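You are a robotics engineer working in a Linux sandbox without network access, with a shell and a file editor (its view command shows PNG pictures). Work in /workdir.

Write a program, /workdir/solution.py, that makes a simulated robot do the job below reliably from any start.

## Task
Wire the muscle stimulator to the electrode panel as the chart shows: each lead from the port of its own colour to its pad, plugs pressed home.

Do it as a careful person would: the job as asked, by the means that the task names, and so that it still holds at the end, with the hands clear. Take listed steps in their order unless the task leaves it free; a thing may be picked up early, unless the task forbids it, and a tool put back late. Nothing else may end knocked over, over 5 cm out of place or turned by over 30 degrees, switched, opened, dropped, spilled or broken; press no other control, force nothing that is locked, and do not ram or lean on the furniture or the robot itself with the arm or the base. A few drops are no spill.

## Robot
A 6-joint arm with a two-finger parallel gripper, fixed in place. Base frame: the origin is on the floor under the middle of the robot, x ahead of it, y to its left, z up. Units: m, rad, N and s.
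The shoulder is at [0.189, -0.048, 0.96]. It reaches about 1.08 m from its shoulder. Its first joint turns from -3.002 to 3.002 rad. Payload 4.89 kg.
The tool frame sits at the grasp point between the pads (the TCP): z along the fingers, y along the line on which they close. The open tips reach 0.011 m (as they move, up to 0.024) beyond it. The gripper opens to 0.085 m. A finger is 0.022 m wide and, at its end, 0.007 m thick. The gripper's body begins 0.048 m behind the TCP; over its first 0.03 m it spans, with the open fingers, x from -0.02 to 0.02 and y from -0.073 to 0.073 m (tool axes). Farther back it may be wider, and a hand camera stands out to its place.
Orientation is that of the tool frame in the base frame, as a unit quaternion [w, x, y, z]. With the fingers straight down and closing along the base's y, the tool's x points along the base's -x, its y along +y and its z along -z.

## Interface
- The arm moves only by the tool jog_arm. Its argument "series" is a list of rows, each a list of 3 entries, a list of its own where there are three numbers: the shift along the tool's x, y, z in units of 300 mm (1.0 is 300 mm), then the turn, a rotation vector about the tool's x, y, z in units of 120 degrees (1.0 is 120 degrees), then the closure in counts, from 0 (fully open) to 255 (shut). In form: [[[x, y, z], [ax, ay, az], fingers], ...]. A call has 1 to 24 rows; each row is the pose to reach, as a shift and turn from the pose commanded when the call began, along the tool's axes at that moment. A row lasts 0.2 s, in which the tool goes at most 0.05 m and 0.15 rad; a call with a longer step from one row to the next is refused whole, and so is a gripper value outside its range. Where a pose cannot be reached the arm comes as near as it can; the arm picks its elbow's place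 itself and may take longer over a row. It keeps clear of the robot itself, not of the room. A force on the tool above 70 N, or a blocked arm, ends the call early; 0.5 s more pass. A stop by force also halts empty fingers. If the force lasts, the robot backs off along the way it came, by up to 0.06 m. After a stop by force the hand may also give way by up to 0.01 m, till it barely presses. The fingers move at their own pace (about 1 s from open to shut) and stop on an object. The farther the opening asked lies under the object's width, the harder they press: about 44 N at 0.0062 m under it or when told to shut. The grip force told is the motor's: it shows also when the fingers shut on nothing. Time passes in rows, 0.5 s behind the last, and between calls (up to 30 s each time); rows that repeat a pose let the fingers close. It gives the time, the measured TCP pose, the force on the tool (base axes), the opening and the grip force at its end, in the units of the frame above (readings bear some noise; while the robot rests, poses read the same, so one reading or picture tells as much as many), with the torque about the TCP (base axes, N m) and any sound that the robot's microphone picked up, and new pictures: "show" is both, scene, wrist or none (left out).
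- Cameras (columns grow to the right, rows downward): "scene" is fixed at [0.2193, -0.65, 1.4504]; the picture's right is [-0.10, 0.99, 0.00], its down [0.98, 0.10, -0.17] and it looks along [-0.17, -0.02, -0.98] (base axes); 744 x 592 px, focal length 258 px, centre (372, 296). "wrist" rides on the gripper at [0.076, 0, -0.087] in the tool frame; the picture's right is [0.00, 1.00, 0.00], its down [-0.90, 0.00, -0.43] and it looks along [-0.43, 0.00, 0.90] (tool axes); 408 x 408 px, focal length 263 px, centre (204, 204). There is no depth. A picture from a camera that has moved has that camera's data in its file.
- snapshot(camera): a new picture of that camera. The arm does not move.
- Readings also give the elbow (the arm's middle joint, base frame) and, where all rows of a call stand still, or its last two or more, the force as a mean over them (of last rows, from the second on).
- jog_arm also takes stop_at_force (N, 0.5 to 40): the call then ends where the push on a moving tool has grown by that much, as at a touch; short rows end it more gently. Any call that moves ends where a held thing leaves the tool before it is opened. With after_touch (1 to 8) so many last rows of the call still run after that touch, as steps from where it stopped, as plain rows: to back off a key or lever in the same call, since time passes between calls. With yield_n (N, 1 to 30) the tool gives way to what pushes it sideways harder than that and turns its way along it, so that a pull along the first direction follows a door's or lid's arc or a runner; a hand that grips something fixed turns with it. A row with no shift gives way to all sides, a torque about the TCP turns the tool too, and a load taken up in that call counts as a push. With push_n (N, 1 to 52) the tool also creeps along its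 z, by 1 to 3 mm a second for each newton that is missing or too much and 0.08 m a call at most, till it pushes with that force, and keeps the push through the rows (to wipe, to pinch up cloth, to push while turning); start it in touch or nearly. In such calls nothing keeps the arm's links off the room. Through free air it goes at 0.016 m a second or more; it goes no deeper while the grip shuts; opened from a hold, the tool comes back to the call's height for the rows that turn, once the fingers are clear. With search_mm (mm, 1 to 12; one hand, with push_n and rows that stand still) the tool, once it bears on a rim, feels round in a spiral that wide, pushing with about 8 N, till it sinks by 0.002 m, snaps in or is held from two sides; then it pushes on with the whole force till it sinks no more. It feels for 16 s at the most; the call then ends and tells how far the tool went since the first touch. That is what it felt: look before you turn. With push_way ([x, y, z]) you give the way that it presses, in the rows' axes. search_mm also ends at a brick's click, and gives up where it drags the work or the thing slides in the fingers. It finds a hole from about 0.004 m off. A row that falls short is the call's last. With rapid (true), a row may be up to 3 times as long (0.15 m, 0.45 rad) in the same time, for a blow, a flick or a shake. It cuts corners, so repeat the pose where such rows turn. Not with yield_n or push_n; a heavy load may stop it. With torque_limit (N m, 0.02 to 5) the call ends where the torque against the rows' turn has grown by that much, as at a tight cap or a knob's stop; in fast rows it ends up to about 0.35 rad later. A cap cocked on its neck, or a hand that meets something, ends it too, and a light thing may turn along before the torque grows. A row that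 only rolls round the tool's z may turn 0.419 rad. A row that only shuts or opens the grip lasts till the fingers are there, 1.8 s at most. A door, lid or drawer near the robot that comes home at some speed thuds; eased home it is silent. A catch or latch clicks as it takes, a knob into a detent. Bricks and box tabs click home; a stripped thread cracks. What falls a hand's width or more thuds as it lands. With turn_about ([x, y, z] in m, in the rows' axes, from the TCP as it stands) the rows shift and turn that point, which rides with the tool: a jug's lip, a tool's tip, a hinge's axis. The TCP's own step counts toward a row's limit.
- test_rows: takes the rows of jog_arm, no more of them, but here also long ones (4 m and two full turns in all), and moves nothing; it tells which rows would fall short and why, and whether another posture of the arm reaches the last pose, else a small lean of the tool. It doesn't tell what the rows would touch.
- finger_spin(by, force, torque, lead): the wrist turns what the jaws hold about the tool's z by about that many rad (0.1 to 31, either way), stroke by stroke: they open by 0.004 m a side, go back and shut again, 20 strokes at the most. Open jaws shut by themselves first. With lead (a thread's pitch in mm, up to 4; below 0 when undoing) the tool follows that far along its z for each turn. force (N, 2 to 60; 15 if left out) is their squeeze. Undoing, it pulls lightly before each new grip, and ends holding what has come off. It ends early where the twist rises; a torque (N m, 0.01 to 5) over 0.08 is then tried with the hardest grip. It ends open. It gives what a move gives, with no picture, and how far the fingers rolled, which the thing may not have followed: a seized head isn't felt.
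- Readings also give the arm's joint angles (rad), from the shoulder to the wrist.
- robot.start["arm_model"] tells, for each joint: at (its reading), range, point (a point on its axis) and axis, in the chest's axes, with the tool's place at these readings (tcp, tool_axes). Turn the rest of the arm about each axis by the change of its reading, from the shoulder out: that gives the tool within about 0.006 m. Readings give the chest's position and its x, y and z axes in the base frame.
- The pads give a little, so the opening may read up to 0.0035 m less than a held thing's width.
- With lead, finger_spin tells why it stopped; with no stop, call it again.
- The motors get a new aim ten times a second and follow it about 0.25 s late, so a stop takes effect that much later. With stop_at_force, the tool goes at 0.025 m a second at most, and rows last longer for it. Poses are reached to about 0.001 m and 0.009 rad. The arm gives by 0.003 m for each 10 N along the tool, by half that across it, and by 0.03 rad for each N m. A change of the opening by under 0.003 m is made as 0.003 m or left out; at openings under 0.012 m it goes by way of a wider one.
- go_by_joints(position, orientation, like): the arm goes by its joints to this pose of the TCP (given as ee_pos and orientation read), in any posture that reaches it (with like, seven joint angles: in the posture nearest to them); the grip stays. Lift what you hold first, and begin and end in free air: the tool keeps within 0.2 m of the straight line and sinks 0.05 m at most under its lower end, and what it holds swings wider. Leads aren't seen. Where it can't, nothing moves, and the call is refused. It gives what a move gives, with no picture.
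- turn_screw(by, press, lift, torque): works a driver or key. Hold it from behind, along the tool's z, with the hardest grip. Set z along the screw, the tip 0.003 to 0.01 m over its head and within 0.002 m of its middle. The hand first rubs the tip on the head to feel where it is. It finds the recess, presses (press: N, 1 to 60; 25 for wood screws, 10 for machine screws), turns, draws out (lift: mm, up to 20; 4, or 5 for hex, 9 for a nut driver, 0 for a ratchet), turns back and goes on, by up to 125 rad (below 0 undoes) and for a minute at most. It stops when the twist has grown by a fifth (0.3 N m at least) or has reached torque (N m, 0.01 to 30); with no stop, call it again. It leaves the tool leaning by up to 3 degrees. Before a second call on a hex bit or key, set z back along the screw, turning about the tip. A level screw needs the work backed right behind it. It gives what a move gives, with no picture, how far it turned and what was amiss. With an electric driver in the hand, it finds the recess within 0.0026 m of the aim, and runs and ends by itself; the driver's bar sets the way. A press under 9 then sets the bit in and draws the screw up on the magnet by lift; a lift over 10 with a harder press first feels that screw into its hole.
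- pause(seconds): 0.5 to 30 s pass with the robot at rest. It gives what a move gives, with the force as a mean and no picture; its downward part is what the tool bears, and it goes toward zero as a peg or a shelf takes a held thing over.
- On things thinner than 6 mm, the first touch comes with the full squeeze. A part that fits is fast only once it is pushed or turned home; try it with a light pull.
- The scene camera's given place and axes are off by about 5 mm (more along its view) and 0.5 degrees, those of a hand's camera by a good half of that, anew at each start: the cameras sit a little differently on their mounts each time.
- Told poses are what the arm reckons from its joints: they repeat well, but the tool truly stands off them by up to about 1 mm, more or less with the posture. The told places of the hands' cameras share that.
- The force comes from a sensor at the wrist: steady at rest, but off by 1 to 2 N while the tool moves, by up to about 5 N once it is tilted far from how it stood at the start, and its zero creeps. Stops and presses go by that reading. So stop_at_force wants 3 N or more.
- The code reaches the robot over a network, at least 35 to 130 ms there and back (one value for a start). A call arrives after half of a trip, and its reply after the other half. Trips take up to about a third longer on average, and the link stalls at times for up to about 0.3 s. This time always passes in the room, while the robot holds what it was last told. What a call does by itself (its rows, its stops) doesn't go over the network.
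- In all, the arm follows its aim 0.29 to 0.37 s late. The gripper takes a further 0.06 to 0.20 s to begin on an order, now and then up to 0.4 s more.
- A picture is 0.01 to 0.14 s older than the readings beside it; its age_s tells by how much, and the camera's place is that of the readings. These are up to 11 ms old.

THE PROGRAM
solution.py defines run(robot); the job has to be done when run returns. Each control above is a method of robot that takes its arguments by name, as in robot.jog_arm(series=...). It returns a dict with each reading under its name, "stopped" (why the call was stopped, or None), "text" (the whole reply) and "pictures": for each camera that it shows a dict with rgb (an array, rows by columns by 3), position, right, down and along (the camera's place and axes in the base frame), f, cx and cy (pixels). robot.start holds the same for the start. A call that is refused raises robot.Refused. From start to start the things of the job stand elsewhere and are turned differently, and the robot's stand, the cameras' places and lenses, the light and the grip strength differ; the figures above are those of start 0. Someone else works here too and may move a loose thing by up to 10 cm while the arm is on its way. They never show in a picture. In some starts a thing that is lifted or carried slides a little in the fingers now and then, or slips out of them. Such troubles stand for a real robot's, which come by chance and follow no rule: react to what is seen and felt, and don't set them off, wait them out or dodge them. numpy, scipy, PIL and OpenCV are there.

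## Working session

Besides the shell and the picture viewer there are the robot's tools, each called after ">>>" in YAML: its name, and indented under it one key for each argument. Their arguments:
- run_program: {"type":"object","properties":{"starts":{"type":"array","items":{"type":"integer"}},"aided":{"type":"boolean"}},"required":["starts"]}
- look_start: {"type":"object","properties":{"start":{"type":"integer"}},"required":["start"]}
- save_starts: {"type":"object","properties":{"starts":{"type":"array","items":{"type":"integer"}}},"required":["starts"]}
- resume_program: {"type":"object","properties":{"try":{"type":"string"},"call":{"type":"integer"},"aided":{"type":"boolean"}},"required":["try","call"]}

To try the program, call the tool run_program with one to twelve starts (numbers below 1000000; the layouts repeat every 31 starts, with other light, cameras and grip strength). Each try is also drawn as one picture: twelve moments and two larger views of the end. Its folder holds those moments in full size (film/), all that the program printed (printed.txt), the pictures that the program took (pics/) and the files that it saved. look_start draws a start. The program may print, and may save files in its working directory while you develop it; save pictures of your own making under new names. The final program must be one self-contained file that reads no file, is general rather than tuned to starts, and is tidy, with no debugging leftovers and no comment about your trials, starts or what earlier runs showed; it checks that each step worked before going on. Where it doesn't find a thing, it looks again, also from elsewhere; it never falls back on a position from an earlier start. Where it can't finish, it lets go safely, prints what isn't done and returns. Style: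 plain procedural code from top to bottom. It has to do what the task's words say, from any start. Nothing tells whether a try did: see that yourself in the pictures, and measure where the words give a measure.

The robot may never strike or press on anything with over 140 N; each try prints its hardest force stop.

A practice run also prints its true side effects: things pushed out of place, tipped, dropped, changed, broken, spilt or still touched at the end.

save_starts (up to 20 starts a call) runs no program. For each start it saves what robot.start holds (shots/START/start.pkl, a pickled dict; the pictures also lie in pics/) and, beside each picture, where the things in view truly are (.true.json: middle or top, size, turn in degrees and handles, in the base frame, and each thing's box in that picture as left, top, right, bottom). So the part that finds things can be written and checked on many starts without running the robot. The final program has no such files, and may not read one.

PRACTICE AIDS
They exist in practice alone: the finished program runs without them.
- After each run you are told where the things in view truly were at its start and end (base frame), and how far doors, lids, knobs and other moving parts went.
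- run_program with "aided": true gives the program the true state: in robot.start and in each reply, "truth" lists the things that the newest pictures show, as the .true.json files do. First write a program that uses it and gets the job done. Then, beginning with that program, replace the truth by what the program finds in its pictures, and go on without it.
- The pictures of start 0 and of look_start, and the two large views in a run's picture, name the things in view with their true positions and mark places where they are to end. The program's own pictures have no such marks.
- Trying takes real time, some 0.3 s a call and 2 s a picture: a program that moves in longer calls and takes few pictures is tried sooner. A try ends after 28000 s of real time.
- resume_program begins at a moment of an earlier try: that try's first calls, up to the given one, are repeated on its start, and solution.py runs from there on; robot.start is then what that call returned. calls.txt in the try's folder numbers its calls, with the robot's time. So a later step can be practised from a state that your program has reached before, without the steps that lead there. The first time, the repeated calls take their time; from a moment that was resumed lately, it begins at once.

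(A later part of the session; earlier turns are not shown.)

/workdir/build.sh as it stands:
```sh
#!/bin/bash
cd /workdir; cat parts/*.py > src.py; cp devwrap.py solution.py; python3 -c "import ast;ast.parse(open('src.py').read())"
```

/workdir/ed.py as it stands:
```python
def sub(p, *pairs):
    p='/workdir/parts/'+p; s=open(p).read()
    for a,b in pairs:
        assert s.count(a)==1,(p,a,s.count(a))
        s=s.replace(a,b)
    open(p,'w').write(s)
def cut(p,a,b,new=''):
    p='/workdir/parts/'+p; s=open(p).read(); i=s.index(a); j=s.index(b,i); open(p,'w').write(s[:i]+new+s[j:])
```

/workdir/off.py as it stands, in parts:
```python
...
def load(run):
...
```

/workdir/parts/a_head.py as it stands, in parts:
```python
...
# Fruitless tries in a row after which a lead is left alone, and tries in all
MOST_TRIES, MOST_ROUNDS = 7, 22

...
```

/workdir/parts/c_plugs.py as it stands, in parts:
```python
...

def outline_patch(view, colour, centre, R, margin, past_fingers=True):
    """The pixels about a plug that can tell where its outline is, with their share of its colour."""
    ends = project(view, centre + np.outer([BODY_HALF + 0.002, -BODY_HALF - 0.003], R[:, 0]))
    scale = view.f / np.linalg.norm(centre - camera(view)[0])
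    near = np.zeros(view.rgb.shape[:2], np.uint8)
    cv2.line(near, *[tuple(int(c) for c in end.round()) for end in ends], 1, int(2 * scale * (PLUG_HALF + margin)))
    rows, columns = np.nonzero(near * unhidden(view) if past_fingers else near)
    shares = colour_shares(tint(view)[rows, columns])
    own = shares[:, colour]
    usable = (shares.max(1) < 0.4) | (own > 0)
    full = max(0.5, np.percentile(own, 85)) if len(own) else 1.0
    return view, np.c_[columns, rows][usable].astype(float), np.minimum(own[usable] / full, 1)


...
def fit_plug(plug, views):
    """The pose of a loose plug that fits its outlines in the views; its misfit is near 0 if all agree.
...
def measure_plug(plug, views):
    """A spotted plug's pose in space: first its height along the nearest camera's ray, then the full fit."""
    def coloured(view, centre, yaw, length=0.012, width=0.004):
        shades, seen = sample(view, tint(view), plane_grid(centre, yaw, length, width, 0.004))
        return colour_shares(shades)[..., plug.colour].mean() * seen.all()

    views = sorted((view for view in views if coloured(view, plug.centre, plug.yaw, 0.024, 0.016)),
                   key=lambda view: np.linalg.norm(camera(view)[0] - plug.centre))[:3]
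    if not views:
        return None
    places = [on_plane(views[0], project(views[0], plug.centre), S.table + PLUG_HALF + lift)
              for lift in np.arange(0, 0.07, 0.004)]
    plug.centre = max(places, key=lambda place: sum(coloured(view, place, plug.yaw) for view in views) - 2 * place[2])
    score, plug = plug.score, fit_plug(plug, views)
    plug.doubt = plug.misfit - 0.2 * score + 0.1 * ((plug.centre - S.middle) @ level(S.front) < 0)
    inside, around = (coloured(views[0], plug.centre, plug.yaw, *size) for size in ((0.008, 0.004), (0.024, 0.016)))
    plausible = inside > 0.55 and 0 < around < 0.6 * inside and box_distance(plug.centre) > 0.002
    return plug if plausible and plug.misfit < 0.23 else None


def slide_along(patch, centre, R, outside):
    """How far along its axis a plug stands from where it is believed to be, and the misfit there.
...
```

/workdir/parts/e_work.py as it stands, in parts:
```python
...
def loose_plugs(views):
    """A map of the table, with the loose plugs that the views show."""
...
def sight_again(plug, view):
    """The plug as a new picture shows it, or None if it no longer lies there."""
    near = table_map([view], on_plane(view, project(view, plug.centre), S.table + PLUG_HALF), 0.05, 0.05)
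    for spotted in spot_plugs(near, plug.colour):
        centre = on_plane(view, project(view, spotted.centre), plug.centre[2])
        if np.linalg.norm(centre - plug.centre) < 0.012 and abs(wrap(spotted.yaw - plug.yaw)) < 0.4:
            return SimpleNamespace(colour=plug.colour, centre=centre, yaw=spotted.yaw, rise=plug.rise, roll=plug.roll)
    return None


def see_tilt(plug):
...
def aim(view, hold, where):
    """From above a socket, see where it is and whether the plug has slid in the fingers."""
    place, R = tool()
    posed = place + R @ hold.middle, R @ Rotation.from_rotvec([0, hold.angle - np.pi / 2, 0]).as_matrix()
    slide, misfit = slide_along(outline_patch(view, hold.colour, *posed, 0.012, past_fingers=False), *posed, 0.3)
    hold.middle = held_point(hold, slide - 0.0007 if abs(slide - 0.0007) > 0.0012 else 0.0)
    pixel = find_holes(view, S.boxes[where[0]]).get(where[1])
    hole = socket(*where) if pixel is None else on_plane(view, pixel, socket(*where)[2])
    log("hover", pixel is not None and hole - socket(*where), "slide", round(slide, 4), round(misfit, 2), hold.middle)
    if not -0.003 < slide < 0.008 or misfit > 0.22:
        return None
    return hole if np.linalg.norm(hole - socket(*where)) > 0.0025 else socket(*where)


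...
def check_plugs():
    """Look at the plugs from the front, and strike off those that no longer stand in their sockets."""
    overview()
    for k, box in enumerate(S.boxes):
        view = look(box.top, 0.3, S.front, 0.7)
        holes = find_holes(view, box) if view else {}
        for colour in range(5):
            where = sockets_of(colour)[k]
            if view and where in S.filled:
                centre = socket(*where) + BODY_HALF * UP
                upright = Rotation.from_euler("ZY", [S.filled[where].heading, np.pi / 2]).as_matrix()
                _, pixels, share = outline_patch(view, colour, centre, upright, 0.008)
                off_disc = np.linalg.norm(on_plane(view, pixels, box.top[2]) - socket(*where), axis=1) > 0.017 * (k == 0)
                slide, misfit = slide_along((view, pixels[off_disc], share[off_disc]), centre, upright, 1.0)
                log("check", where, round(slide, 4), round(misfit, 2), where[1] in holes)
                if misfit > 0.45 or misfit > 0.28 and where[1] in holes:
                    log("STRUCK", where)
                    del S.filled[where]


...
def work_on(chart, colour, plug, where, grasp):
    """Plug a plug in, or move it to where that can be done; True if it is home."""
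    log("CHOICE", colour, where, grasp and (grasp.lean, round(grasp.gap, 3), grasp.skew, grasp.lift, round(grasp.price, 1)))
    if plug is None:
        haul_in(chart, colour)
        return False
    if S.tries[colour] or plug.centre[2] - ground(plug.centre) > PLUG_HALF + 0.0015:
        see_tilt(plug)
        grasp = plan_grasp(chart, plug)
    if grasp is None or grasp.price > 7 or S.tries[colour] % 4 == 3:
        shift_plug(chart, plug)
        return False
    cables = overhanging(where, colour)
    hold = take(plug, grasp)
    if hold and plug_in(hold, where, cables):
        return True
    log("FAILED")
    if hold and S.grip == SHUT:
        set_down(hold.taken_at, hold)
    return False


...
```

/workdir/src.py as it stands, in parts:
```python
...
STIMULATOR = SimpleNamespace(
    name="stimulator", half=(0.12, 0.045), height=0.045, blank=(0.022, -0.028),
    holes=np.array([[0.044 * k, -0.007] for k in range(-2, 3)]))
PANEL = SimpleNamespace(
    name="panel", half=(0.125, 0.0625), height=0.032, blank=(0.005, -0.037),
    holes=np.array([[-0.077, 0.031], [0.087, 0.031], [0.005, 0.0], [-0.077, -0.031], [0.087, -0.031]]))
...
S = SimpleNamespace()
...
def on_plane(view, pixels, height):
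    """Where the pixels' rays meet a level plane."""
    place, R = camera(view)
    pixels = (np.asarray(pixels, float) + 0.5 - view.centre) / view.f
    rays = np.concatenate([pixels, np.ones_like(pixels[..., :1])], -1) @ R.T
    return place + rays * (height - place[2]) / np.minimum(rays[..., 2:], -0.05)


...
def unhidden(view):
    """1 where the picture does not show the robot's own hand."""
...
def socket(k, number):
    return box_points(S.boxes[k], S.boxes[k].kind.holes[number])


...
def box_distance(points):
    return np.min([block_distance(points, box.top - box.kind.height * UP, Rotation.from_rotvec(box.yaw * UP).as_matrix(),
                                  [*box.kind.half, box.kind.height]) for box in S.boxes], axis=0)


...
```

View /workdir/v/a.png

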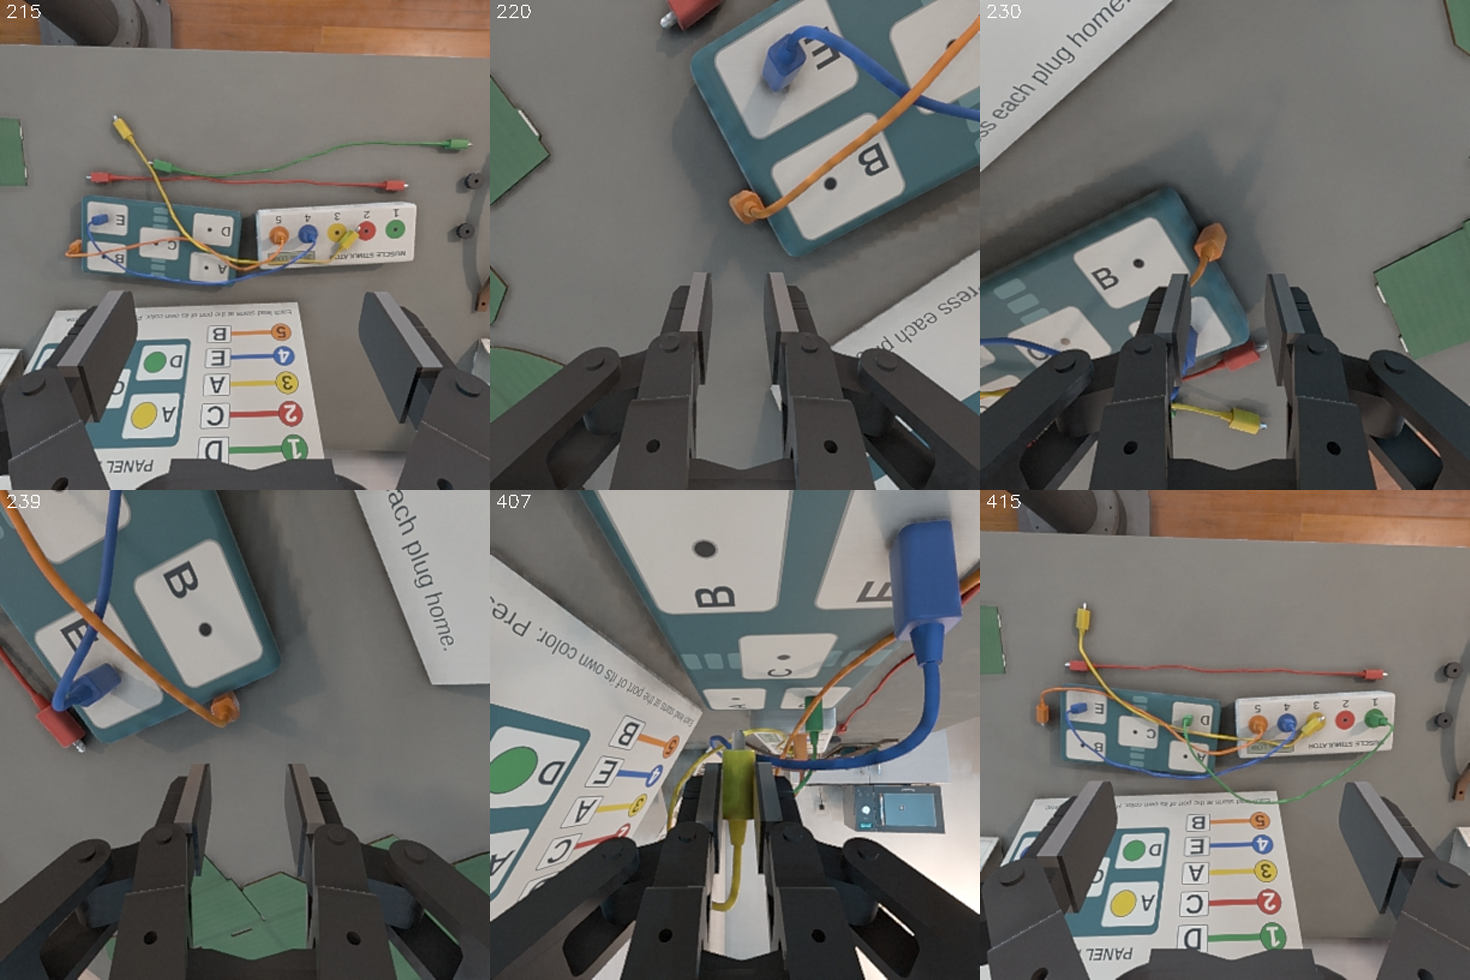

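```bash
cd /workdir && python3 - <<'E'
from ed import *
sub('c_plugs.py',
('''def outline_patch(view, colour, centre, R, margin, past_fingers=True):
    """The pixels about a plug that can tell where its outline is, with their share of its colour."""
''','''def outline_patch(view, colour, centre, R, margin, held=False):
    """The pixels about a plug that can tell where its outline is, with their share of its colour.

    Unless the plug is held, the fingers and the ring of its own colour round its port are left out.
    """
'''),
("near * unhidden(view) if past_fingers else near","near if held else near * unhidden(view)"),
("""    usable = (shares.max(1) < 0.4) | (own > 0)
""","""    port = socket(0, colour)
    off_ring = np.linalg.norm(on_plane(view, np.c_[columns, rows], port[2]) - port, axis=1) > 0.017
    usable = ((shares.max(1) < 0.4) | (own > 0)) & (off_ring | held)
"""))
sub('e_work.py',
("0.012, past_fingers=False)","0.012, held=True)"),
("""                _, pixels, share = outline_patch(view, colour, centre, upright, 0.008)
                off_disc = np.linalg.norm(on_plane(view, pixels, box.top[2]) - socket(*where), axis=1) > 0.017 * (k == 0)
                slide, misfit = slide_along((view, pixels[off_disc], share[off_disc]), centre, upright, 1.0)
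""","""                slide, misfit = slide_along(outline_patch(view, colour, centre, upright, 0.008), centre, upright, 1.0)
"""),
("""rise=plug.rise, roll=plug.roll)
    return None
""","""rise=plug.rise, roll=plug.roll)
    fitted = fit_plug(plug, [view] + plug.views[:1])
    return fitted if fitted.misfit < 0.2 and np.linalg.norm(fitted.centre - plug.centre) < 0.012 else None
"""))
E
./build.sh; cat > /tmp/tb.py <<'E'
import sys; sys.path.insert(0,'/workdir')
from off import *
names=['green','red','yellow','blue','orange']
def go(run,state,vs,col,hov):
    calls,V=load(run); st=pickle.load(open(f'/workdir/runs/{run}/states.pkl','rb')); s=pickle.loads(st[max(k for k in st if k<=state)]); vars(S).update(s)
    for b,k in zip(S.boxes,(STIMULATOR,PANEL)): b.kind=k
    src.log=lambda *a:0
    views=[V[i] for i in V if vs[0]<=i<=vs[1]]
    ch=loose_plugs(views)
    for p in ch.plugs:
        if p.colour!=col: continue
        print(run,p.centre,round(p.yaw,2),round(p.rise,2),round(p.roll,2),round(p.misfit,2),[(t['centre'],t.get('tilt')) for t in views[0].truth if t['name']==names[col]+' plug'])
        vv=p.views[:1]
        for h in hov:
            s=sight_again(p,V[h]); 
            if s is None: print('  gone'); break
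            vv=[V[h]]+(vv if np.linalg.norm(s.centre-p.centre)<0.004 else []); p=fit_plug(s,vv); print('  ',h,p.centre,round(p.yaw,2),round(p.rise,2),round(p.roll,2),round(p.misfit,2),len(vv))
go('031_start40',342,(342,348),2,(353,356))
go('031_start37',456,(456,463),0,(470,))
go('031_start40',212,(212,217),4,(220,))
E
python3 /tmp/tb.py
```

```text
031_start40 [ 0.6516 -0.5573  0.7944] 0.92 -0.0 -0.05 0.09 [([0.654, -0.556, 0.793], 90), ([0.305, -0.402, 0.747], 87)]
   353 [ 0.6532 -0.5564  0.7914] 0.93 0.0 -0.07 0.06 1
   356 [ 0.6529 -0.5559  0.7921] 0.94 0.01 0.04 0.07 2
031_start40 [ 0.3052 -0.4032  0.7465] 2.09 -0.0 0.1 0.08 [([0.654, -0.556, 0.793], 90), ([0.305, -0.402, 0.747], 87)]
   353 [ 0.3052 -0.4032  0.7465] 2.09 -0.0 0.1 0.08 2
  gone
031_start37 [ 0.4378 -0.4707  0.7467] 2.53 -0.0 -0.0 0.13 [([0.797, -0.602, 0.793], 90), ([0.438, -0.47, 0.747], 90)]
   470 [ 0.4384 -0.4701  0.7484] 2.51 0.05 0.11 0.09 2
031_start37 [ 0.7958 -0.6045  0.7918] 1.38 0.0 -0.04 0.13 [([0.797, -0.602, 0.793], 90), ([0.438, -0.47, 0.747], 90)]
   470 [ 0.7966 -0.6026  0.7937] 1.4 0.06 -0.47 0.13 2
031_start40 [ 0.2166 -0.5942  0.7504] -2.16 -0.22 0.21 0.17 [([0.55, -0.555, 0.799], 0), ([0.23, -0.584, 0.764], 8)]
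  gone
```

```bash
cd /workdir && python3 - <<'E'
from ed import *
sub('e_work.py',("fitted = fit_plug(plug, [view] + plug.views[:1])","fitted = fit_plug(plug, [view])"),
("if grasp is None or grasp.price > 7 or S.tries[colour] % 4 == 3:","if grasp is None or grasp.price > 7 or plug.rise < -0.9 or S.tries[colour] % 4 == 3:"))
sub('c_plugs.py',
("""    score, plug = plug.score, fit_plug(plug, views)
""","""    score, plug = plug.score, fit_plug(plug, views)
    if 0.14 < plug.misfit < 0.3 and box_distance(plug.centre) < 0.03:
        leaning = [SimpleNamespace(colour=plug.colour, centre=plug.centre, yaw=plug.yaw + turn, rise=-1.2, roll=0.0)
                   for turn in (-0.8, 0.8)]
        plug = min([plug] + [fit_plug(start, views) for start in leaning], key=lambda fit: fit.misfit - 0.03 * (fit is plug))
"""))
E
./build.sh; python3 /tmp/tb.py
```

```text
031_start40 [ 0.6516 -0.5573  0.7944] 0.92 -0.0 -0.05 0.09 [([0.654, -0.556, 0.793], 90), ([0.305, -0.402, 0.747], 87)]
   353 [ 0.6532 -0.5564  0.7914] 0.93 0.0 -0.07 0.06 1
   356 [ 0.6529 -0.5559  0.7921] 0.94 0.01 0.04 0.07 2
031_start40 [ 0.3052 -0.4032  0.7465] 2.09 -0.0 0.1 0.08 [([0.654, -0.556, 0.793], 90), ([0.305, -0.402, 0.747], 87)]
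  gone
031_start37 [ 0.4378 -0.4707  0.7467] 2.53 -0.0 -0.0 0.13 [([0.797, -0.602, 0.793], 90), ([0.438, -0.47, 0.747], 90)]
  gone
031_start37 [ 0.7958 -0.6045  0.7918] 1.38 0.0 -0.04 0.13 [([0.797, -0.602, 0.793], 90), ([0.438, -0.47, 0.747], 90)]
   470 [ 0.797  -0.6027  0.7936] 1.39 0.06 -0.28 0.13 2
031_start40 [ 0.2196 -0.5938  0.7552] -2.43 -0.64 -0.73 0.11 [([0.55, -0.555, 0.799], 0), ([0.23, -0.584, 0.764], 8)]
  gone
```

```bash
cd /workdir && python3 - <<'E'
from ed import *
cut('c_plugs.py',"    if 0.14 < plug.misfit < 0.3","    plug.doubt =")
sub('a_head.py',("MOST_TRIES, MOST_ROUNDS = 7, 22","MOST_TRIES, MOST_ROUNDS = 7, 30"))
E
./build.sh; ls exp_on.py faults_on.py
```

```text
ls: cannot access 'exp_on.py': No such file or directory
ls: cannot access 'faults_on.py': No such file or directory
```

>>> run_program:
  starts: [100,101,102,103,104,105,106,107,108,109]

```text
start 100: the program ran to its end; ended at 705 s after 412 calls; force stops 0; side effects: none; picture: runs/032_start100/film.png
truly, at the start (base frame, m): blue lead middle [0.677, -0.338, 0.743]; blue plug middle [0.447, -0.316, 0.747], turned -175.0 degrees; yellow lead middle [0.583, -0.343, 0.743]; yellow plug middle [0.353, -0.318, 0.747], turned 170.0 degrees; green lead middle [0.6, -0.405, 0.743]; green plug middle [0.368, -0.405, 0.747], turned 172.0 degrees; orange lead middle [0.617, -0.437, 0.743]; orange plug middle [0.385, -0.435, 0.747], turned 178.0 degrees; red lead middle [0.613, -0.478, 0.743]; red plug middle [0.381, -0.48, 0.747], turned 164.0 degrees
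truly, at the end (base frame, m): blue lead middle [0.519, -0.623, 0.857]; blue plug middle [0.692, -0.616, 0.799], turned -76.0 degrees; blue plug middle [0.361, -0.564, 0.786], turned 92.0 degrees; yellow lead middle [0.608, -0.603, 0.808]; yellow plug middle [0.532, -0.603, 0.786], turned 92.0 degrees; green lead middle [0.659, -0.619, 0.853]; green plug middle [0.523, -0.541, 0.786], turned 94.0 degrees; orange lead middle [0.503, -0.677, 0.859]; orange plug middle [0.648, -0.621, 0.799], turned -87.0 degrees; orange plug middle [0.37, -0.626, 0.786], turned 93.0 degrees; red lead middle [0.615, -0.585, 0.808]; red plug middle [0.447, -0.583, 0.786], turned 81.0 degrees; back electrode panel middle [0.452, -0.583, 0.756], turned -172.0 degrees; green mailer left inner wall middle [0.214, -0.441, 0.741], turned to 0.0 degrees (shut 90.0, open 0.0); green mailer left wall top middle [0.18, -0.441, 0.741], turned to 0.0 degrees (shut 90.0, open 0.0); muscle stimulator middle [0.736, -0.619, 0.762], turned -173.0 degrees
truly, parts that move: green mailer left inner wall turns from 90 (shut) to 0 (open) degrees: 0 at the start, 0 to 0 on the way, 0 at the end; green mailer left wall top turns from 90 (shut) to 0 (open) degrees: 0 at the start, 0 to 0 on the way, 0 at the end; green mailer left back ear turns from 90 (shut) to 0 (open) degrees: 0 at the start, 0 to 0 on the way, 0 at the end; green mailer back wall turns from 90 (shut) to 0 (open) degrees: -0 at the start, -0 to -0 on the way, -0 at the end; green mailer lid turns from 90 (shut) to 0 (open) degrees: -0 at the start, -0 to -0 on the way, -0 at the end; green mailer left outer wall turns from 90 (shut) to 0 (open) degrees: -0 at the start, -0 to -0 on the way, -0 at the end; green mailer left front ear turns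 from 90 (shut) to 0 (open) degrees: -0 at the start, -0 to -0 on the way, -0 at the end; green mailer left lid wing turns from 90 (shut) to 0 (open) degrees: 0 at the start, 0 to 0 on the way, 0 at the end

start 101: the program ran to its end; ended at 719 s after 433 calls; force stops 0; side effects: none; picture: runs/032_start101/film.png
truly, at the start (base frame, m): blue lead middle [0.679, -0.326, 0.743]; blue plug middle [0.448, -0.336, 0.747], turned 161.0 degrees; yellow lead middle [0.575, -0.289, 0.743]; yellow plug middle [0.344, -0.273, 0.747], turned 174.0 degrees; green lead middle [0.583, -0.358, 0.743]; green plug middle [0.351, -0.358, 0.747], turned 167.0 degrees; orange lead middle [0.658, -0.376, 0.743]; orange plug middle [0.427, -0.371, 0.747], turned 177.0 degrees; red lead middle [0.673, -0.437, 0.743]; red plug middle [0.443, -0.409, 0.747], turned 157.0 degrees
truly, at the end (base frame, m): blue lead middle [0.525, -0.57, 0.854]; blue plug middle [0.69, -0.532, 0.799], turned -83.0 degrees; blue plug middle [0.367, -0.526, 0.786], turned 96.0 degrees; yellow lead middle [0.612, -0.528, 0.806]; yellow plug middle [0.539, -0.559, 0.786], turned 94.0 degrees; green lead middle [0.666, -0.559, 0.849]; green plug middle [0.528, -0.498, 0.786], turned 97.0 degrees; orange lead middle [0.521, -0.556, 0.803]; orange plug middle [0.647, -0.539, 0.799], turned -84.0 degrees; orange plug middle [0.377, -0.587, 0.786], turned -173.0 degrees; red lead middle [0.612, -0.571, 0.852]; red plug middle [0.453, -0.542, 0.786], turned 85.0 degrees; back electrode panel middle [0.458, -0.541, 0.756], turned -170.0 degrees; green mailer left inner wall middle [0.214, -0.391, 0.741], turned to 0.0 degrees (shut 90.0, open 0.0); muscle stimulator middle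 [0.735, -0.533, 0.762], turned -171.0 degrees; green mailer left back ear middle [0.135, -0.478, 0.741], turned to 0.0 degrees (shut 90.0, open 0.0)
truly, parts that move: green mailer left inner wall turns from 90 (shut) to 0 (open) degrees: 0 at the start, 0 to 0 on the way, 0 at the end; green mailer left back ear turns from 90 (shut) to 0 (open) degrees: 0 at the start, 0 to 0 on the way, 0 at the end; green mailer left outer wall turns from 90 (shut) to 0 (open) degrees: -0 at the start, -0 to -0 on the way, -0 at the end; green mailer left lid wing turns from 90 (shut) to 0 (open) degrees: 0 at the start, 0 to 0 on the way, 0 at the end; green mailer back wall turns from 90 (shut) to 0 (open) degrees: -0 at the start, -0 to -0 on the way, -0 at the end; green mailer left wall top turns from 90 (shut) to 0 (open) degrees: 0 at the start, 0 to 0 on the way, 0 at the end; green mailer left front ear turns from 90 (shut) to 0 (open) degrees: -0 at the start, -0 to -0 on the way, -0 at the end; green mailer lid turns from 90 (shut) to 0 (open) degrees: -0 at the start, -0 to -0 on the way, -0 at the end

start 102: the program ran to its end; ended at 690 s after 423 calls; force stops 0; side effects: none; picture: runs/032_start102/film.png
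truly, at the start (base frame, m): blue lead middle [0.567, -0.355, 0.743]; blue plug middle [0.799, -0.363, 0.747], turned -160.0 degrees; blue plug middle [0.336, -0.347, 0.747], turned 157.0 degrees; yellow lead middle [0.43, -0.376, 0.743]; yellow plug middle [0.662, -0.379, 0.747], turned 159.0 degrees; yellow plug middle [0.199, -0.372, 0.747], turned 177.0 degrees; green lead middle [0.594, -0.437, 0.743]; green plug middle [0.822, -0.41, 0.747], turned -145.0 degrees; green plug middle [0.367, -0.455, 0.747], turned -118.0 degrees; orange lead middle [0.51, -0.452, 0.744]; orange plug middle [0.735, -0.432, 0.747], turned 121.0 degrees; orange plug middle [0.28, -0.445, 0.747], turned -143.0 degrees; red lead middle [0.5, -0.475, 0.743]; red plug middle [0.732, -0.475, 0.747], turned 149.0 degrees; red plug middle [0.268, -0.475, 0.747], turned 157.0 degrees; green mailer left back ear middle [0.035, -0.528, 0.741], turned to 0.0 degrees (shut 90.0, open 0.0)
truly, at the end (base frame, m): blue lead middle [0.43, -0.586, 0.855]; blue plug middle [0.594, -0.551, 0.799], turned -90.0 degrees; blue plug middle [0.28, -0.537, 0.786], turned 91.0 degrees; yellow lead middle [0.522, -0.63, 0.832]; yellow plug middle [0.638, -0.547, 0.799], turned -89.0 degrees; yellow plug middle [0.438, -0.612, 0.786], turned 102.0 degrees; green lead middle [0.579, -0.601, 0.853]; green plug middle [0.726, -0.54, 0.799], turned -89.0 degrees; green plug middle [0.443, -0.55, 0.786], turned 91.0 degrees; orange lead middle [0.426, -0.632, 0.847]; orange plug middle [0.55, -0.555, 0.799], turned -89.0 degrees; orange plug middle [0.274, -0.599, 0.786], turned 92.0 degrees; red lead middle [0.518, -0.602, 0.852]; red plug middle [0.682, -0.544, 0.799], turned -90.0 degrees; red plug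 middle [0.359, -0.574, 0.786], turned 80.0 degrees; back electrode panel middle [0.364, -0.575, 0.756], turned 175.0 degrees
truly, parts that move: green mailer left back ear turns from 90 (shut) to 0 (open) degrees: 0 at the start, 0 to 0 on the way, 0 at the end; green mailer left lid wing turns from 90 (shut) to 0 (open) degrees: 0 at the start, 0 to 0 on the way, 0 at the end

start 103: the program ran to its end; ended at 902 s after 521 calls; force stops 0; side effects: none; picture: runs/032_start103/film.png
truly, at the start (base frame, m): blue lead middle [0.544, -0.285, 0.743]; blue plug middle [0.776, -0.284, 0.747], turned -158.0 degrees; blue plug middle [0.313, -0.285, 0.747], turned 159.0 degrees; yellow lead middle [0.683, -0.328, 0.743]; yellow plug middle [0.914, -0.325, 0.747], turned 161.0 degrees; yellow plug middle [0.451, -0.332, 0.747], turned 179.0 degrees; green lead middle [0.611, -0.359, 0.743]; green plug middle [0.843, -0.361, 0.747], turned -150.0 degrees; green plug middle [0.379, -0.358, 0.747], turned 167.0 degrees; orange lead middle [0.677, -0.436, 0.744]; orange plug middle [0.902, -0.488, 0.747], turned 172.0 degrees; orange plug middle [0.449, -0.402, 0.747], turned 160.0 degrees; red lead middle [0.601, -0.413, 0.743]; red plug middle [0.819, -0.426, 0.747], turned -158.0 degrees; red plug middle [0.382, -0.427, 0.747], turned -133.0 degrees; green mailer left inner wall middle [0.214, -0.391, 0.741], turned to 0.0 degrees (shut 90.0, open 0.0)
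truly, at the end (base frame, m): blue lead middle [0.521, -0.533, 0.859]; blue plug middle [0.693, -0.504, 0.8], turned -93.0 degrees; blue plug middle [0.369, -0.489, 0.786], turned 88.0 degrees; yellow lead middle [0.607, -0.555, 0.81]; yellow plug middle [0.737, -0.507, 0.799], turned -93.0 degrees; yellow plug middle [0.528, -0.563, 0.786], turned 87.0 degrees; green lead middle [0.665, -0.514, 0.822]; green plug middle [0.824, -0.514, 0.799], turned -92.0 degrees; green plug middle [0.532, -0.5, 0.789], turned 92.0 degrees; orange lead middle [0.527, -0.505, 0.785]; orange plug middle [0.73, -0.445, 0.747], turned -98.0 degrees; orange plug middle [0.364, -0.551, 0.786], turned 88.0 degrees; red lead middle [0.61, -0.556, 0.853]; red plug middle [0.78, -0.511, 0.8], turned -94.0 degrees; red plug middle [0.448, -0.526, 0.786], turned 88.0 degrees; muscle stimulator middle [0.736, -0.515, 0.762], turned 175.0 degrees
truly, parts that move: green mailer left inner wall turns from 90 (shut) to 0 (open) degrees: 0 at the start, 0 to 0 on the way, 0 at the end
not done: the lead from port 5 to pad B is not plugged in

start 104: the program ran to its end; ended at 670 s after 412 calls; force stops 0; side effects: none; picture: runs/032_start104/film.png
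truly, at the start (base frame, m): blue lead middle [0.576, -0.27, 0.743]; blue plug middle [0.808, -0.262, 0.747], turned -156.0 degrees; blue plug middle [0.344, -0.277, 0.747], turned 160.0 degrees; yellow lead middle [0.544, -0.316, 0.743]; yellow plug middle [0.776, -0.321, 0.747], turned 159.0 degrees; yellow plug middle [0.312, -0.31, 0.747], turned 177.0 degrees; green lead middle [0.552, -0.352, 0.743]; green plug middle [0.784, -0.357, 0.747], turned -152.0 degrees; green plug middle [0.321, -0.348, 0.747], turned 167.0 degrees; orange lead middle [0.468, -0.406, 0.744]; orange plug middle [0.691, -0.377, 0.747], turned -120.0 degrees; orange plug middle [0.245, -0.453, 0.747], turned -131.0 degrees; red lead middle [0.583, -0.42, 0.743]; red plug middle [0.815, -0.42, 0.747], turned 178.0 degrees; red plug middle [0.352, -0.418, 0.747], turned 131.0 degrees; back electrode panel middle [0.421, -0.518, 0.756], turned -180.0 degrees
truly, at the end (base frame, m): blue lead middle [0.479, -0.549, 0.857]; blue plug middle [0.653, -0.54, 0.799], turned -101.0 degrees; blue plug middle [0.333, -0.487, 0.786], turned 79.0 degrees; yellow lead middle [0.573, -0.621, 0.852]; yellow plug middle [0.693, -0.558, 0.799], turned -101.0 degrees; yellow plug middle [0.498, -0.549, 0.786], turned 90.0 degrees; green lead middle [0.615, -0.538, 0.847]; green plug middle [0.774, -0.593, 0.799], turned -101.0 degrees; green plug middle [0.498, -0.487, 0.786], turned -11.0 degrees; orange lead middle [0.469, -0.593, 0.848]; orange plug middle [0.612, -0.523, 0.799], turned -101.0 degrees; orange plug middle [0.334, -0.549, 0.786], turned 80.0 degrees; red lead middle [0.557, -0.581, 0.854]; red plug middle [0.733, -0.576, 0.799], turned -101.0 degrees; red plug middle [0.416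, -0.518, 0.786], turned -10.0 degrees; back electrode panel middle [0.421, -0.518, 0.756], turned -180.0 degrees
truly, parts that move: green mailer left inner wall turns from 90 (shut) to 0 (open) degrees: 0 at the start, 0 to 0 on the way, 0 at the end

start 105: the program ran to its end; ended at 687 s after 415 calls; force stops 0; side effects: none; picture: runs/032_start105/film.png
truly, at the start (base frame, m): blue lead middle [0.549, -0.319, 0.743]; blue plug middle [0.781, -0.318, 0.747], turned -158.0 degrees; blue plug middle [0.318, -0.32, 0.747], turned 159.0 degrees; yellow lead middle [0.433, -0.39, 0.744]; yellow plug middle [0.643, -0.469, 0.748], turned -127.0 degrees; yellow plug middle [0.204, -0.371, 0.747], turned 90.0 degrees; green lead middle [0.526, -0.386, 0.743]; green plug middle [0.757, -0.379, 0.747], turned -169.0 degrees; green plug middle [0.294, -0.393, 0.747], turned 170.0 degrees; orange lead middle [0.49, -0.436, 0.743]; orange plug middle [0.722, -0.438, 0.747], turned 158.0 degrees; orange plug middle [0.258, -0.434, 0.747], turned 177.0 degrees; red lead middle [0.569, -0.482, 0.743]; red plug middle [0.8, -0.497, 0.747], turned 179.0 degrees; red plug middle [0.337, -0.467, 0.747], turned 160.0 degrees; green mailer left outer wall middle [0.045, -0.441, 0.741], turned to -0.0 degrees (shut 90.0, open 0.0)
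truly, at the end (base frame, m): blue lead middle [0.415, -0.598, 0.852]; blue plug middle [0.584, -0.552, 0.799], turned -86.0 degrees; blue plug middle [0.255, -0.57, 0.786], turned 94.0 degrees; yellow lead middle [0.509, -0.568, 0.806]; yellow plug middle [0.628, -0.548, 0.799], turned -83.0 degrees; yellow plug middle [0.422, -0.621, 0.786], turned 96.0 degrees; green lead middle [0.554, -0.561, 0.83]; green plug middle [0.716, -0.541, 0.799], turned -85.0 degrees; green plug middle [0.418, -0.559, 0.786], turned 95.0 degrees; orange lead middle [0.399, -0.624, 0.815]; orange plug middle [0.54, -0.555, 0.799], turned -73.0 degrees; orange plug middle [0.259, -0.632, 0.786], turned 95.0 degrees; red lead middle [0.507, -0.607, 0.849]; red plug middle [0.672, -0.545, 0.799], turned -85.0 degrees; red plug middle [0.339, -0.595, 0.786], turned 96.0 degrees; back electrode panel middle [0.344, -0.595, 0.756], turned -176.0 degrees
truly, parts that move: green mailer left outer wall turns from 90 (shut) to 0 (open) degrees: -0 at the start, -0 to -0 on the way, -0 at the end; green mailer left lid wing turns from 90 (shut) to 0 (open) degrees: 0 at the start, 0 to 0 on the way, 0 at the end; green mailer left inner wall turns from 90 (shut) to 0 (open) degrees: 0 at the start, 0 to 0 on the way, 0 at the end

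start 106: the program ran to its end; ended at 646 s after 393 calls; force stops 0; side effects: none; picture: runs/032_start106/film.png
truly, at the start (base frame, m): blue lead middle [0.567, -0.263, 0.743]; blue plug middle [0.799, -0.262, 0.747], turned -158.0 degrees; blue plug middle [0.336, -0.265, 0.747], turned 159.0 degrees; yellow lead middle [0.63, -0.365, 0.743]; yellow plug middle [0.862, -0.358, 0.747], turned 162.0 degrees; yellow plug middle [0.398, -0.371, 0.747], turned 180.0 degrees; green lead middle [0.517, -0.346, 0.743]; green plug middle [0.749, -0.344, 0.747], turned -150.0 degrees; green plug middle [0.285, -0.349, 0.747], turned 168.0 degrees; orange lead middle [0.484, -0.398, 0.743]; orange plug middle [0.715, -0.391, 0.747], turned 162.0 degrees; orange plug middle [0.252, -0.405, 0.747], turned 180.0 degrees; red lead middle [0.59, -0.416, 0.743]; red plug middle [0.821, -0.397, 0.747], turned 177.0 degrees; red plug middle [0.36, -0.435, 0.747], turned 168.0 degrees
truly, at the end (base frame, m): blue lead middle [0.476, -0.577, 0.859]; blue plug middle [0.651, -0.561, 0.799], turned -83.0 degrees; blue plug middle [0.321, -0.527, 0.786], turned 97.0 degrees; yellow lead middle [0.573, -0.568, 0.821]; yellow plug middle [0.693, -0.547, 0.799], turned -82.0 degrees; yellow plug middle [0.488, -0.581, 0.786], turned 97.0 degrees; green lead middle [0.624, -0.573, 0.853]; green plug middle [0.776, -0.519, 0.799], turned -83.0 degrees; green plug middle [0.485, -0.519, 0.786], turned 98.0 degrees; orange lead middle [0.461, -0.636, 0.856]; orange plug middle [0.609, -0.575, 0.799], turned -83.0 degrees; orange plug middle [0.325, -0.589, 0.786], turned 97.0 degrees; red lead middle [0.567, -0.583, 0.852]; red plug middle [0.734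, -0.533, 0.799], turned -83.0 degrees; red plug middle [0.405, -0.554, 0.786], turned 97.0 degrees; back electrode panel middle [0.41, -0.554, 0.756], turned -177.0 degrees
truly, parts that move: green mailer left inner wall turns from 90 (shut) to 0 (open) degrees: 0 at the start, 0 to 0 on the way, 0 at the end

start 107: the program ran to its end; ended at 816 s after 483 calls; force stops 0; side effects: none; picture: runs/032_start107/film.png
truly, at the start (base frame, m): blue lead middle [0.659, -0.395, 0.743]; blue plug middle [0.89, -0.414, 0.747], turned -163.0 degrees; blue plug middle [0.428, -0.375, 0.747], turned 154.0 degrees; yellow lead middle [0.576, -0.367, 0.743]; yellow plug middle [0.808, -0.37, 0.747], turned 159.0 degrees; yellow plug middle [0.345, -0.364, 0.747], turned 177.0 degrees; green lead middle [0.53, -0.446, 0.743]; green plug middle [0.762, -0.447, 0.747], turned -150.0 degrees; green plug middle [0.299, -0.445, 0.747], turned 167.0 degrees; orange lead middle [0.574, -0.495, 0.743]; orange plug middle [0.806, -0.496, 0.747], turned 160.0 degrees; orange plug middle [0.343, -0.495, 0.747], turned 178.0 degrees; red lead middle [0.55, -0.525, 0.743]; red plug middle [0.782, -0.525, 0.747], turned 175.0 degrees; red plug middle [0.318, -0.525, 0.747], turned 166.0 degrees
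truly, at the end (base frame, m): blue lead middle [0.478, -0.645, 0.859]; blue plug middle [0.317, -0.616, 0.786], turned 96.0 degrees; yellow lead middle [0.565, -0.629, 0.807]; yellow plug middle [0.69, -0.602, 0.799], turned -85.0 degrees; yellow plug middle [0.487, -0.661, 0.786], turned 17.0 degrees; green lead middle [0.614, -0.613, 0.838]; green plug middle [0.778, -0.596, 0.799], turned -85.0 degrees; green plug middle [0.48, -0.599, 0.786], turned 96.0 degrees; orange lead middle [0.47, -0.697, 0.858]; orange plug middle [0.602, -0.609, 0.799], turned -85.0 degrees; orange plug middle [0.324, -0.678, 0.787], turned 95.0 degrees; red lead middle [0.566, -0.654, 0.856]; red plug middle [0.734, -0.599, 0.799], turned -85.0 degrees; red plug middle [0.402, -0.639, 0.786], turned 96.0 degrees; back electrode panel middle [0.407, -0.638, 0.756], turned -174.0 degrees; green mailer left inner wall middle [0.164, -0.491, 0.741], turned to 0.0 degrees (shut 90.0, open 0.0)
truly, parts that move: green mailer left inner wall turns from 90 (shut) to 0 (open) degrees: 0 at the start, 0 to 0 on the way, 0 at the end

start 108: the program ran to its end; ended at 697 s after 425 calls; force stops 0; side effects: none; picture: runs/032_start108/film.png
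truly, at the start (base frame, m): blue lead middle [0.53, -0.33, 0.743]; blue plug middle [0.761, -0.338, 0.747], turned -160.0 degrees; blue plug middle [0.298, -0.322, 0.747], turned 157.0 degrees; yellow lead middle [0.611, -0.362, 0.743]; yellow plug middle [0.843, -0.354, 0.747], turned 162.0 degrees; yellow plug middle [0.38, -0.37, 0.747], turned 180.0 degrees; green lead middle [0.524, -0.396, 0.743]; green plug middle [0.755, -0.408, 0.747], turned -153.0 degrees; green plug middle [0.293, -0.384, 0.747], turned 164.0 degrees; orange lead middle [0.512, -0.438, 0.743]; orange plug middle [0.744, -0.442, 0.747], turned 159.0 degrees; orange plug middle [0.281, -0.433, 0.747], turned 177.0 degrees; red lead middle [0.45, -0.481, 0.743]; red plug middle [0.681, -0.485, 0.747], turned 171.0 degrees; red plug middle [0.218, -0.477, 0.747], turned 163.0 degrees
truly, at the end (base frame, m): blue lead middle [0.427, -0.609, 0.862]; blue plug middle [0.594, -0.567, 0.799], turned -83.0 degrees; blue plug middle [0.272, -0.578, 0.786], turned 97.0 degrees; yellow lead middle [0.541, -0.656, 0.858]; yellow plug middle [0.638, -0.562, 0.799], turned -83.0 degrees; yellow plug middle [0.444, -0.613, 0.786], turned 97.0 degrees; green lead middle [0.56, -0.572, 0.841]; green plug middle [0.725, -0.553, 0.799], turned -84.0 degrees; green plug middle [0.434, -0.552, 0.786], turned 97.0 degrees; orange lead middle [0.422, -0.657, 0.864]; orange plug middle [0.55, -0.572, 0.799], turned -84.0 degrees; orange plug middle [0.282, -0.64, 0.786], turned 97.0 degrees; red lead middle [0.516, -0.614, 0.86]; red plug middle [0.682, -0.558, 0.799], turned -83.0 degrees; red plug middle [0.358, -0.596, 0.786], turned 86.0 degrees; back electrode panel middle [0.363, -0.595, 0.756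], turned -171.0 degrees
truly, parts that move: green mailer left inner wall turns from 90 (shut) to 0 (open) degrees: 0 at the start, 0 to 0 on the way, 0 at the end

start 109: the program ran to its end; ended at 673 s after 405 calls; force stops 0; side effects: none; picture: runs/032_start109/film.png
truly, at the start (base frame, m): blue lead middle [0.342, -0.424, 0.744]; blue plug middle [0.342, -0.193, 0.747], turned -86.0 degrees; blue plug middle [0.312, -0.653, 0.747], turned -144.0 degrees; yellow lead middle [0.398, -0.581, 0.744]; yellow plug middle [0.451, -0.356, 0.747], turned 170.0 degrees; yellow plug middle [0.339, -0.805, 0.747], turned -142.0 degrees; green lead middle [0.332, -0.508, 0.743]; green plug middle [0.336, -0.277, 0.747], turned -65.0 degrees; green plug middle [0.33, -0.74, 0.747], turned -92.0 degrees; orange lead middle [0.373, -0.498, 0.743]; orange plug middle [0.376, -0.266, 0.747], turned -102.0 degrees; orange plug middle [0.371, -0.73, 0.747], turned -88.0 degrees; red lead middle [0.406, -0.541, 0.743]; red plug middle [0.411, -0.313, 0.747], turned -56.0 degrees; red plug middle [0.403, -0.771, 0.747], turned -131.0 degrees; back electrode panel middle [0.531, -0.644, 0.756], turned -92.0 degrees
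truly, at the end (base frame, m): blue lead middle [0.551, -0.573, 0.858]; blue plug middle [0.497, -0.729, 0.786], turned 179.0 degrees; yellow lead middle [0.62, -0.472, 0.848]; yellow plug middle [0.537, -0.357, 0.799], turned 0.0 degrees; yellow plug middle [0.566, -0.568, 0.786], turned 178.0 degrees; green lead middle [0.537, -0.438, 0.845]; green plug middle [0.535, -0.269, 0.799], turned -2.0 degrees; green plug middle [0.504, -0.566, 0.786], turned 179.0 degrees; orange lead middle [0.601, -0.592, 0.857]; orange plug middle [0.539, -0.445, 0.799], turned -1.0 degrees; orange plug middle [0.559, -0.732, 0.786], turned 179.0 degrees; red lead middle [0.569, -0.487, 0.855]; red plug middle [0.536, -0.313, 0.799], turned -2.0 degrees; red plug middle [0.531, -0.649, 0.786], turned 179.0 degrees; back electrode panel middle [0.531, -0.644, 0.756], turned -92.0 degrees; green mailer left inner wall middle [0.391, -0.886, 0.741], turned to 0.0 degrees (shut 90.0, open 0.0)
truly, parts that move: green mailer left inner wall turns from 90 (shut) to 0 (open) degrees: 0 at the start, 0 to 0 on the way, 0 at the end; green mailer left lid wing turns from 90 (shut) to 0 (open) degrees: 0 at the start, 0 to 0 on the way, 0 at the end; green mailer left back ear turns from 90 (shut) to 0 (open) degrees: 0 at the start, 0 to 0 on the way, 0 at the end; green mailer left wall top turns from 90 (shut) to 0 (open) degrees: 0 at the start, 0 to 0 on the way, 0 at the end; green mailer left outer wall turns from 90 (shut) to 0 (open) degrees: -0 at the start, -0 to -0 on the way, -0 at the end; green mailer left front ear turns from 90 (shut) to 0 (open) degrees: -0 at the start, -0 to -0 on the way, -0 at the end
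```

```bash
cd /workdir; python3 res.py 032; grep -h TILT runs/032_*/log.txt | cut -c1-150
```

```text
032_start100 [412] real time 894 cpu 55 | grip ['34.7'] | run-ups ['0.005'] | extra probes 0 | home 0.0..0.5
     73:shift 73:pinch 
032_start101 [433] real time 894 cpu 53 | grip ['28.3'] | run-ups ['0.01', '0.01'] | extra probes 0 | home -0.1..0.4
     162:FLATTENED 263:shift
032_start102 [423] real time 874 cpu 53 | grip ['28.7'] | run-ups ['0.01'] | extra probes 0 | home -0.4..0.3
     255:shift 255:pinch 
032_start103 [521] real time 985 cpu 81 | grip ['25.7'] | run-ups ['0.04'] | extra probes 1 | home -0.4..3.5
     39:shift 51:shift 130:pinch  130:shift 141:pinch  141:shift 186:shift 186:pinch  186:DRAG 198:shift 198:pinch  198:DRAG 210:pinch  210:DRAG 222:pinch  222:DRAG 234:DRAG 246:DRAG 258:shift 258:pinch  258:DRAG 270:shift 270:pinch  270:DRAG 487:COMB 497:COMB 507:COMB 521:NO CHOICE [521] PRINT not done: the lead from port 5 to pad B is not plugged in 521:FILLED 9
032_start104 [412] real time 826 cpu 49 | grip ['23.3'] | run-ups [] | extra probes 0 | home -0.3..0.6
     69:shift [410] check (0, 3) 0.0065 0.22 False
032_start105 [415] real time 891 cpu 52 | grip ['38.6'] | run-ups ['0.02'] | extra probes 0 | home -0.1..0.5
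     72:shift 72:pinch 
032_start106 [393] real time 773 cpu 47 | grip ['36.8'] | run-ups ['0.005'] | extra probes 0 | home 0.2..0.6
032_start107 [483] real time 974 cpu 62 | grip ['32.6'] | run-ups ['0.025'] | extra probes 1 | home -0.1..0.4
     41:shift 102:shift 314:shift [481] check (0, 4) 0.003 0.33 False
032_start108 [425] real time 817 cpu 52 | grip ['27.4'] | run-ups [] | extra probes 0 | home -0.2..0.3
     257:shift [423] check (0, 0) 0.005 0.21 False [423] check (0, 3) 0.012 0.27 False [423] check (0, 4) 0.0095 0.29 False
032_start109 [405] real time 804 cpu 52 | grip ['36.8'] | run-ups [] | extra probes 1 | home 0.1..0.7
     [403] check (0, 0) 0.0055 0.19 False [403] check (0, 3) 0.0085 0.25 False
[91] TILT [ 0.4299 -0.443   0.7474] -0.0 (([ 0.4287, -0.4425,  0.7471]), (0.0), (-0.27), (0.12))
[77] TILT [ 0.4028 -0.3796  0.7489] -0.04 (([ 0.4024, -0.379 ,  0.7473]), (0.0), (-0.34), (0.12))
[149] TILT [ 0.4368 -0.3045  0.7489] -0.0 (([ 0.4365, -0.3045,  0.748 ]), (-0.05), (0.56), (0.11))
[226] TILT [ 0.4257 -0.3321  0.7498] -0.0 (([ 0.4259, -0.3315,  0.7475]), (0.0), (-0.1), (0.16))
[288] TILT [ 0.8654 -0.4028  0.7476] 0.0 (([ 0.8665, -0.4023,  0.7475]), (0.0), (0.07), (0.16))
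[218] TILT [ 0.3213 -0.3389  0.7484] -0.0 (([ 0.3218, -0.3387,  0.747 ]), (0.0), (-0.25), (0.16))
[277] TILT [ 0.7283 -0.4706  0.7468] 0.0 (([ 0.7298, -0.4704,  0.7469]), (0.0), (0.12), (0.14))
[39] TILT [ 0.9019 -0.4866  0.7499] -0.0 (([ 0.9031, -0.4873,  0.7475]), (0.02), (0.36), (0.11))
[51] TILT [ 0.9025 -0.4868  0.7481] 0.0 (([ 0.9029, -0.487 ,  0.7474]), (0.02), (0.34), (0.12))
[130] TILT [ 0.9028 -0.487   0.7474] -0.0 (([ 0.903 , -0.4871,  0.7476]), (0.02), (0.34), (0.11))
[141] TILT [ 0.9023 -0.4868  0.7488] 0.0 (([ 0.9033, -0.4873,  0.7477]), (0.02), (0.34), (0.12))
[152] TILT [ 0.4507 -0.402   0.7471] -0.0 (([ 0.4497, -0.4019,  0.7471]), (0.0), (-0.15), (0.12))
[198] TILT [ 0.7326 -0.4595  0.7477] -0.01 (([ 0.7331, -0.4592,  0.7472]), (0.0), (0.25), (0.13))
[210] TILT [ 0.7326 -0.4596  0.7469] -0.0 (([ 0.7329, -0.4592,  0.7472]), (0.0), (0.31), (0.13))
[222] TILT [ 0.7323 -0.4593  0.7477] -0.01 (([ 0.7328, -0.4594,  0.7472]), (0.01), (0.3), (0.13))
[234] TILT [ 0.7325 -0.4595  0.7476] -0.01 (([ 0.7328, -0.4595,  0.7471]), (0.0), (0.3), (0.13))
[246] TILT [ 0.7325 -0.4594  0.7473] -0.0 (([ 0.7328, -0.4593,  0.7472]), (0.01), (0.31), (0.12))
[258] TILT [ 0.7323 -0.4597  0.7477] -0.01 (([ 0.7327, -0.4597,  0.7472]), (-0.0), (0.31), (0.13))
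[270] TILT [ 0.7324 -0.4596  0.7472] -0.0 (([ 0.7328, -0.4593,  0.7473]), (0.0), (0.27), (0.13))
[90] TILT [ 0.2956 -0.4084  0.7469] -0.0 (([ 0.2951, -0.4082,  0.7468]), (-0.0), (-0.33), (0.11))
[90] TILT [ 0.3608 -0.3609  0.7462] -0.0 (([ 0.3601, -0.3607,  0.7463]), (0.0), (-0.31), (0.11))
[201] TILT [ 0.7792 -0.3191  0.753 ] 0.0 (([ 0.782 , -0.3169,  0.7462]), (0.0), (0.4), (0.11))
[41] TILT [ 0.7143 -0.3912  0.7487] 0.04 (([ 0.7154, -0.391 ,  0.7473]), (0.0), (0.16), (0.15))
[41] TILT [ 0.8058 -0.4947  0.7489] 0.0 (([ 0.806 , -0.495 ,  0.7478]), (-0.0), (0.0), (0.11))
[66] TILT [ 0.7742 -0.4815  0.7509] -0.01 (([ 0.7751, -0.4815,  0.7476]), (0.01), (0.32), (0.11))
[123] TILT [ 0.3528 -0.4764  0.7468] -0.0 (([ 0.3518, -0.4761,  0.7471]), (0.0), (-0.29), (0.11))
[161] TILT [ 0.8073 -0.3697  0.7488] -0.0 (([ 0.8085, -0.3691,  0.7472]), (0.01), (0.39), (0.08))
[239] TILT [ 0.8847 -0.4146  0.7558] 0.03 (([ 0.8904, -0.4137,  0.7473]), (0.0), (0.38), (0.1))
[314] TILT [ 0.7812 -0.5243  0.7503] -0.0 (([ 0.782 , -0.5245,  0.7476]), (0.01), (0.29), (0.09))
[339] TILT [ 0.748  -0.4845  0.7475] -0.01 (([ 0.7483, -0.4846,  0.747 ]), (-0.0), (0.28), (0.1))
[414] TILT [ 0.7611 -0.4465  0.7503] -0.01 (([ 0.7619, -0.4463,  0.7471]), (0.01), (0.33), (0.1))
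[41] TILT [ 0.7422 -0.441   0.7476] 0.0 (([ 0.7427, -0.4409,  0.746 ]), (0.01), (0.4), (0.11))
[182] TILT [ 0.7595 -0.3373  0.7475] 0.0 (([ 0.7604, -0.3364,  0.7458]), (0.0), (0.42), (0.12))
[220] TILT [ 0.3139 -0.3393  0.7479] -0.01 (([ 0.3135, -0.3382,  0.746 ]), (0.0), (-0.2), (0.14))
[282] TILT [ 0.6783 -0.459   0.7463] -0.0 (([ 0.6785, -0.4587,  0.7458]), (0.0), (0.13), (0.15))
[356] TILT [ 0.7537 -0.4067  0.7475] 0.0 (([ 0.7545, -0.4065,  0.746 ]), (0.01), (0.39), (0.12))
[41] TILT [ 0.3753 -0.2679  0.7485] -0.0 (([ 0.3749, -0.2674,  0.7471]), (-0.0), (-0.03), (0.15))
[114] TILT [ 0.4503 -0.3574  0.7488] -0.04 (([ 0.4503, -0.3569,  0.7474]), (0.0), (0.14), (0.14))
[187] TILT [ 0.3416 -0.1959  0.7512] -0.0 (([ 0.3406, -0.1946,  0.7472]), (0.0), (0.34), (0.12))
[261] TILT [ 0.4097 -0.3138  0.7487] -0.04 (([ 0.4097, -0.3134,  0.7471]), (-0.0), (0.29), (0.11))
[336] TILT [ 0.3355 -0.2786  0.7495] -0.0 (([ 0.3351, -0.2778,  0.7471]), (0.0), (0.14), (0.14))
```

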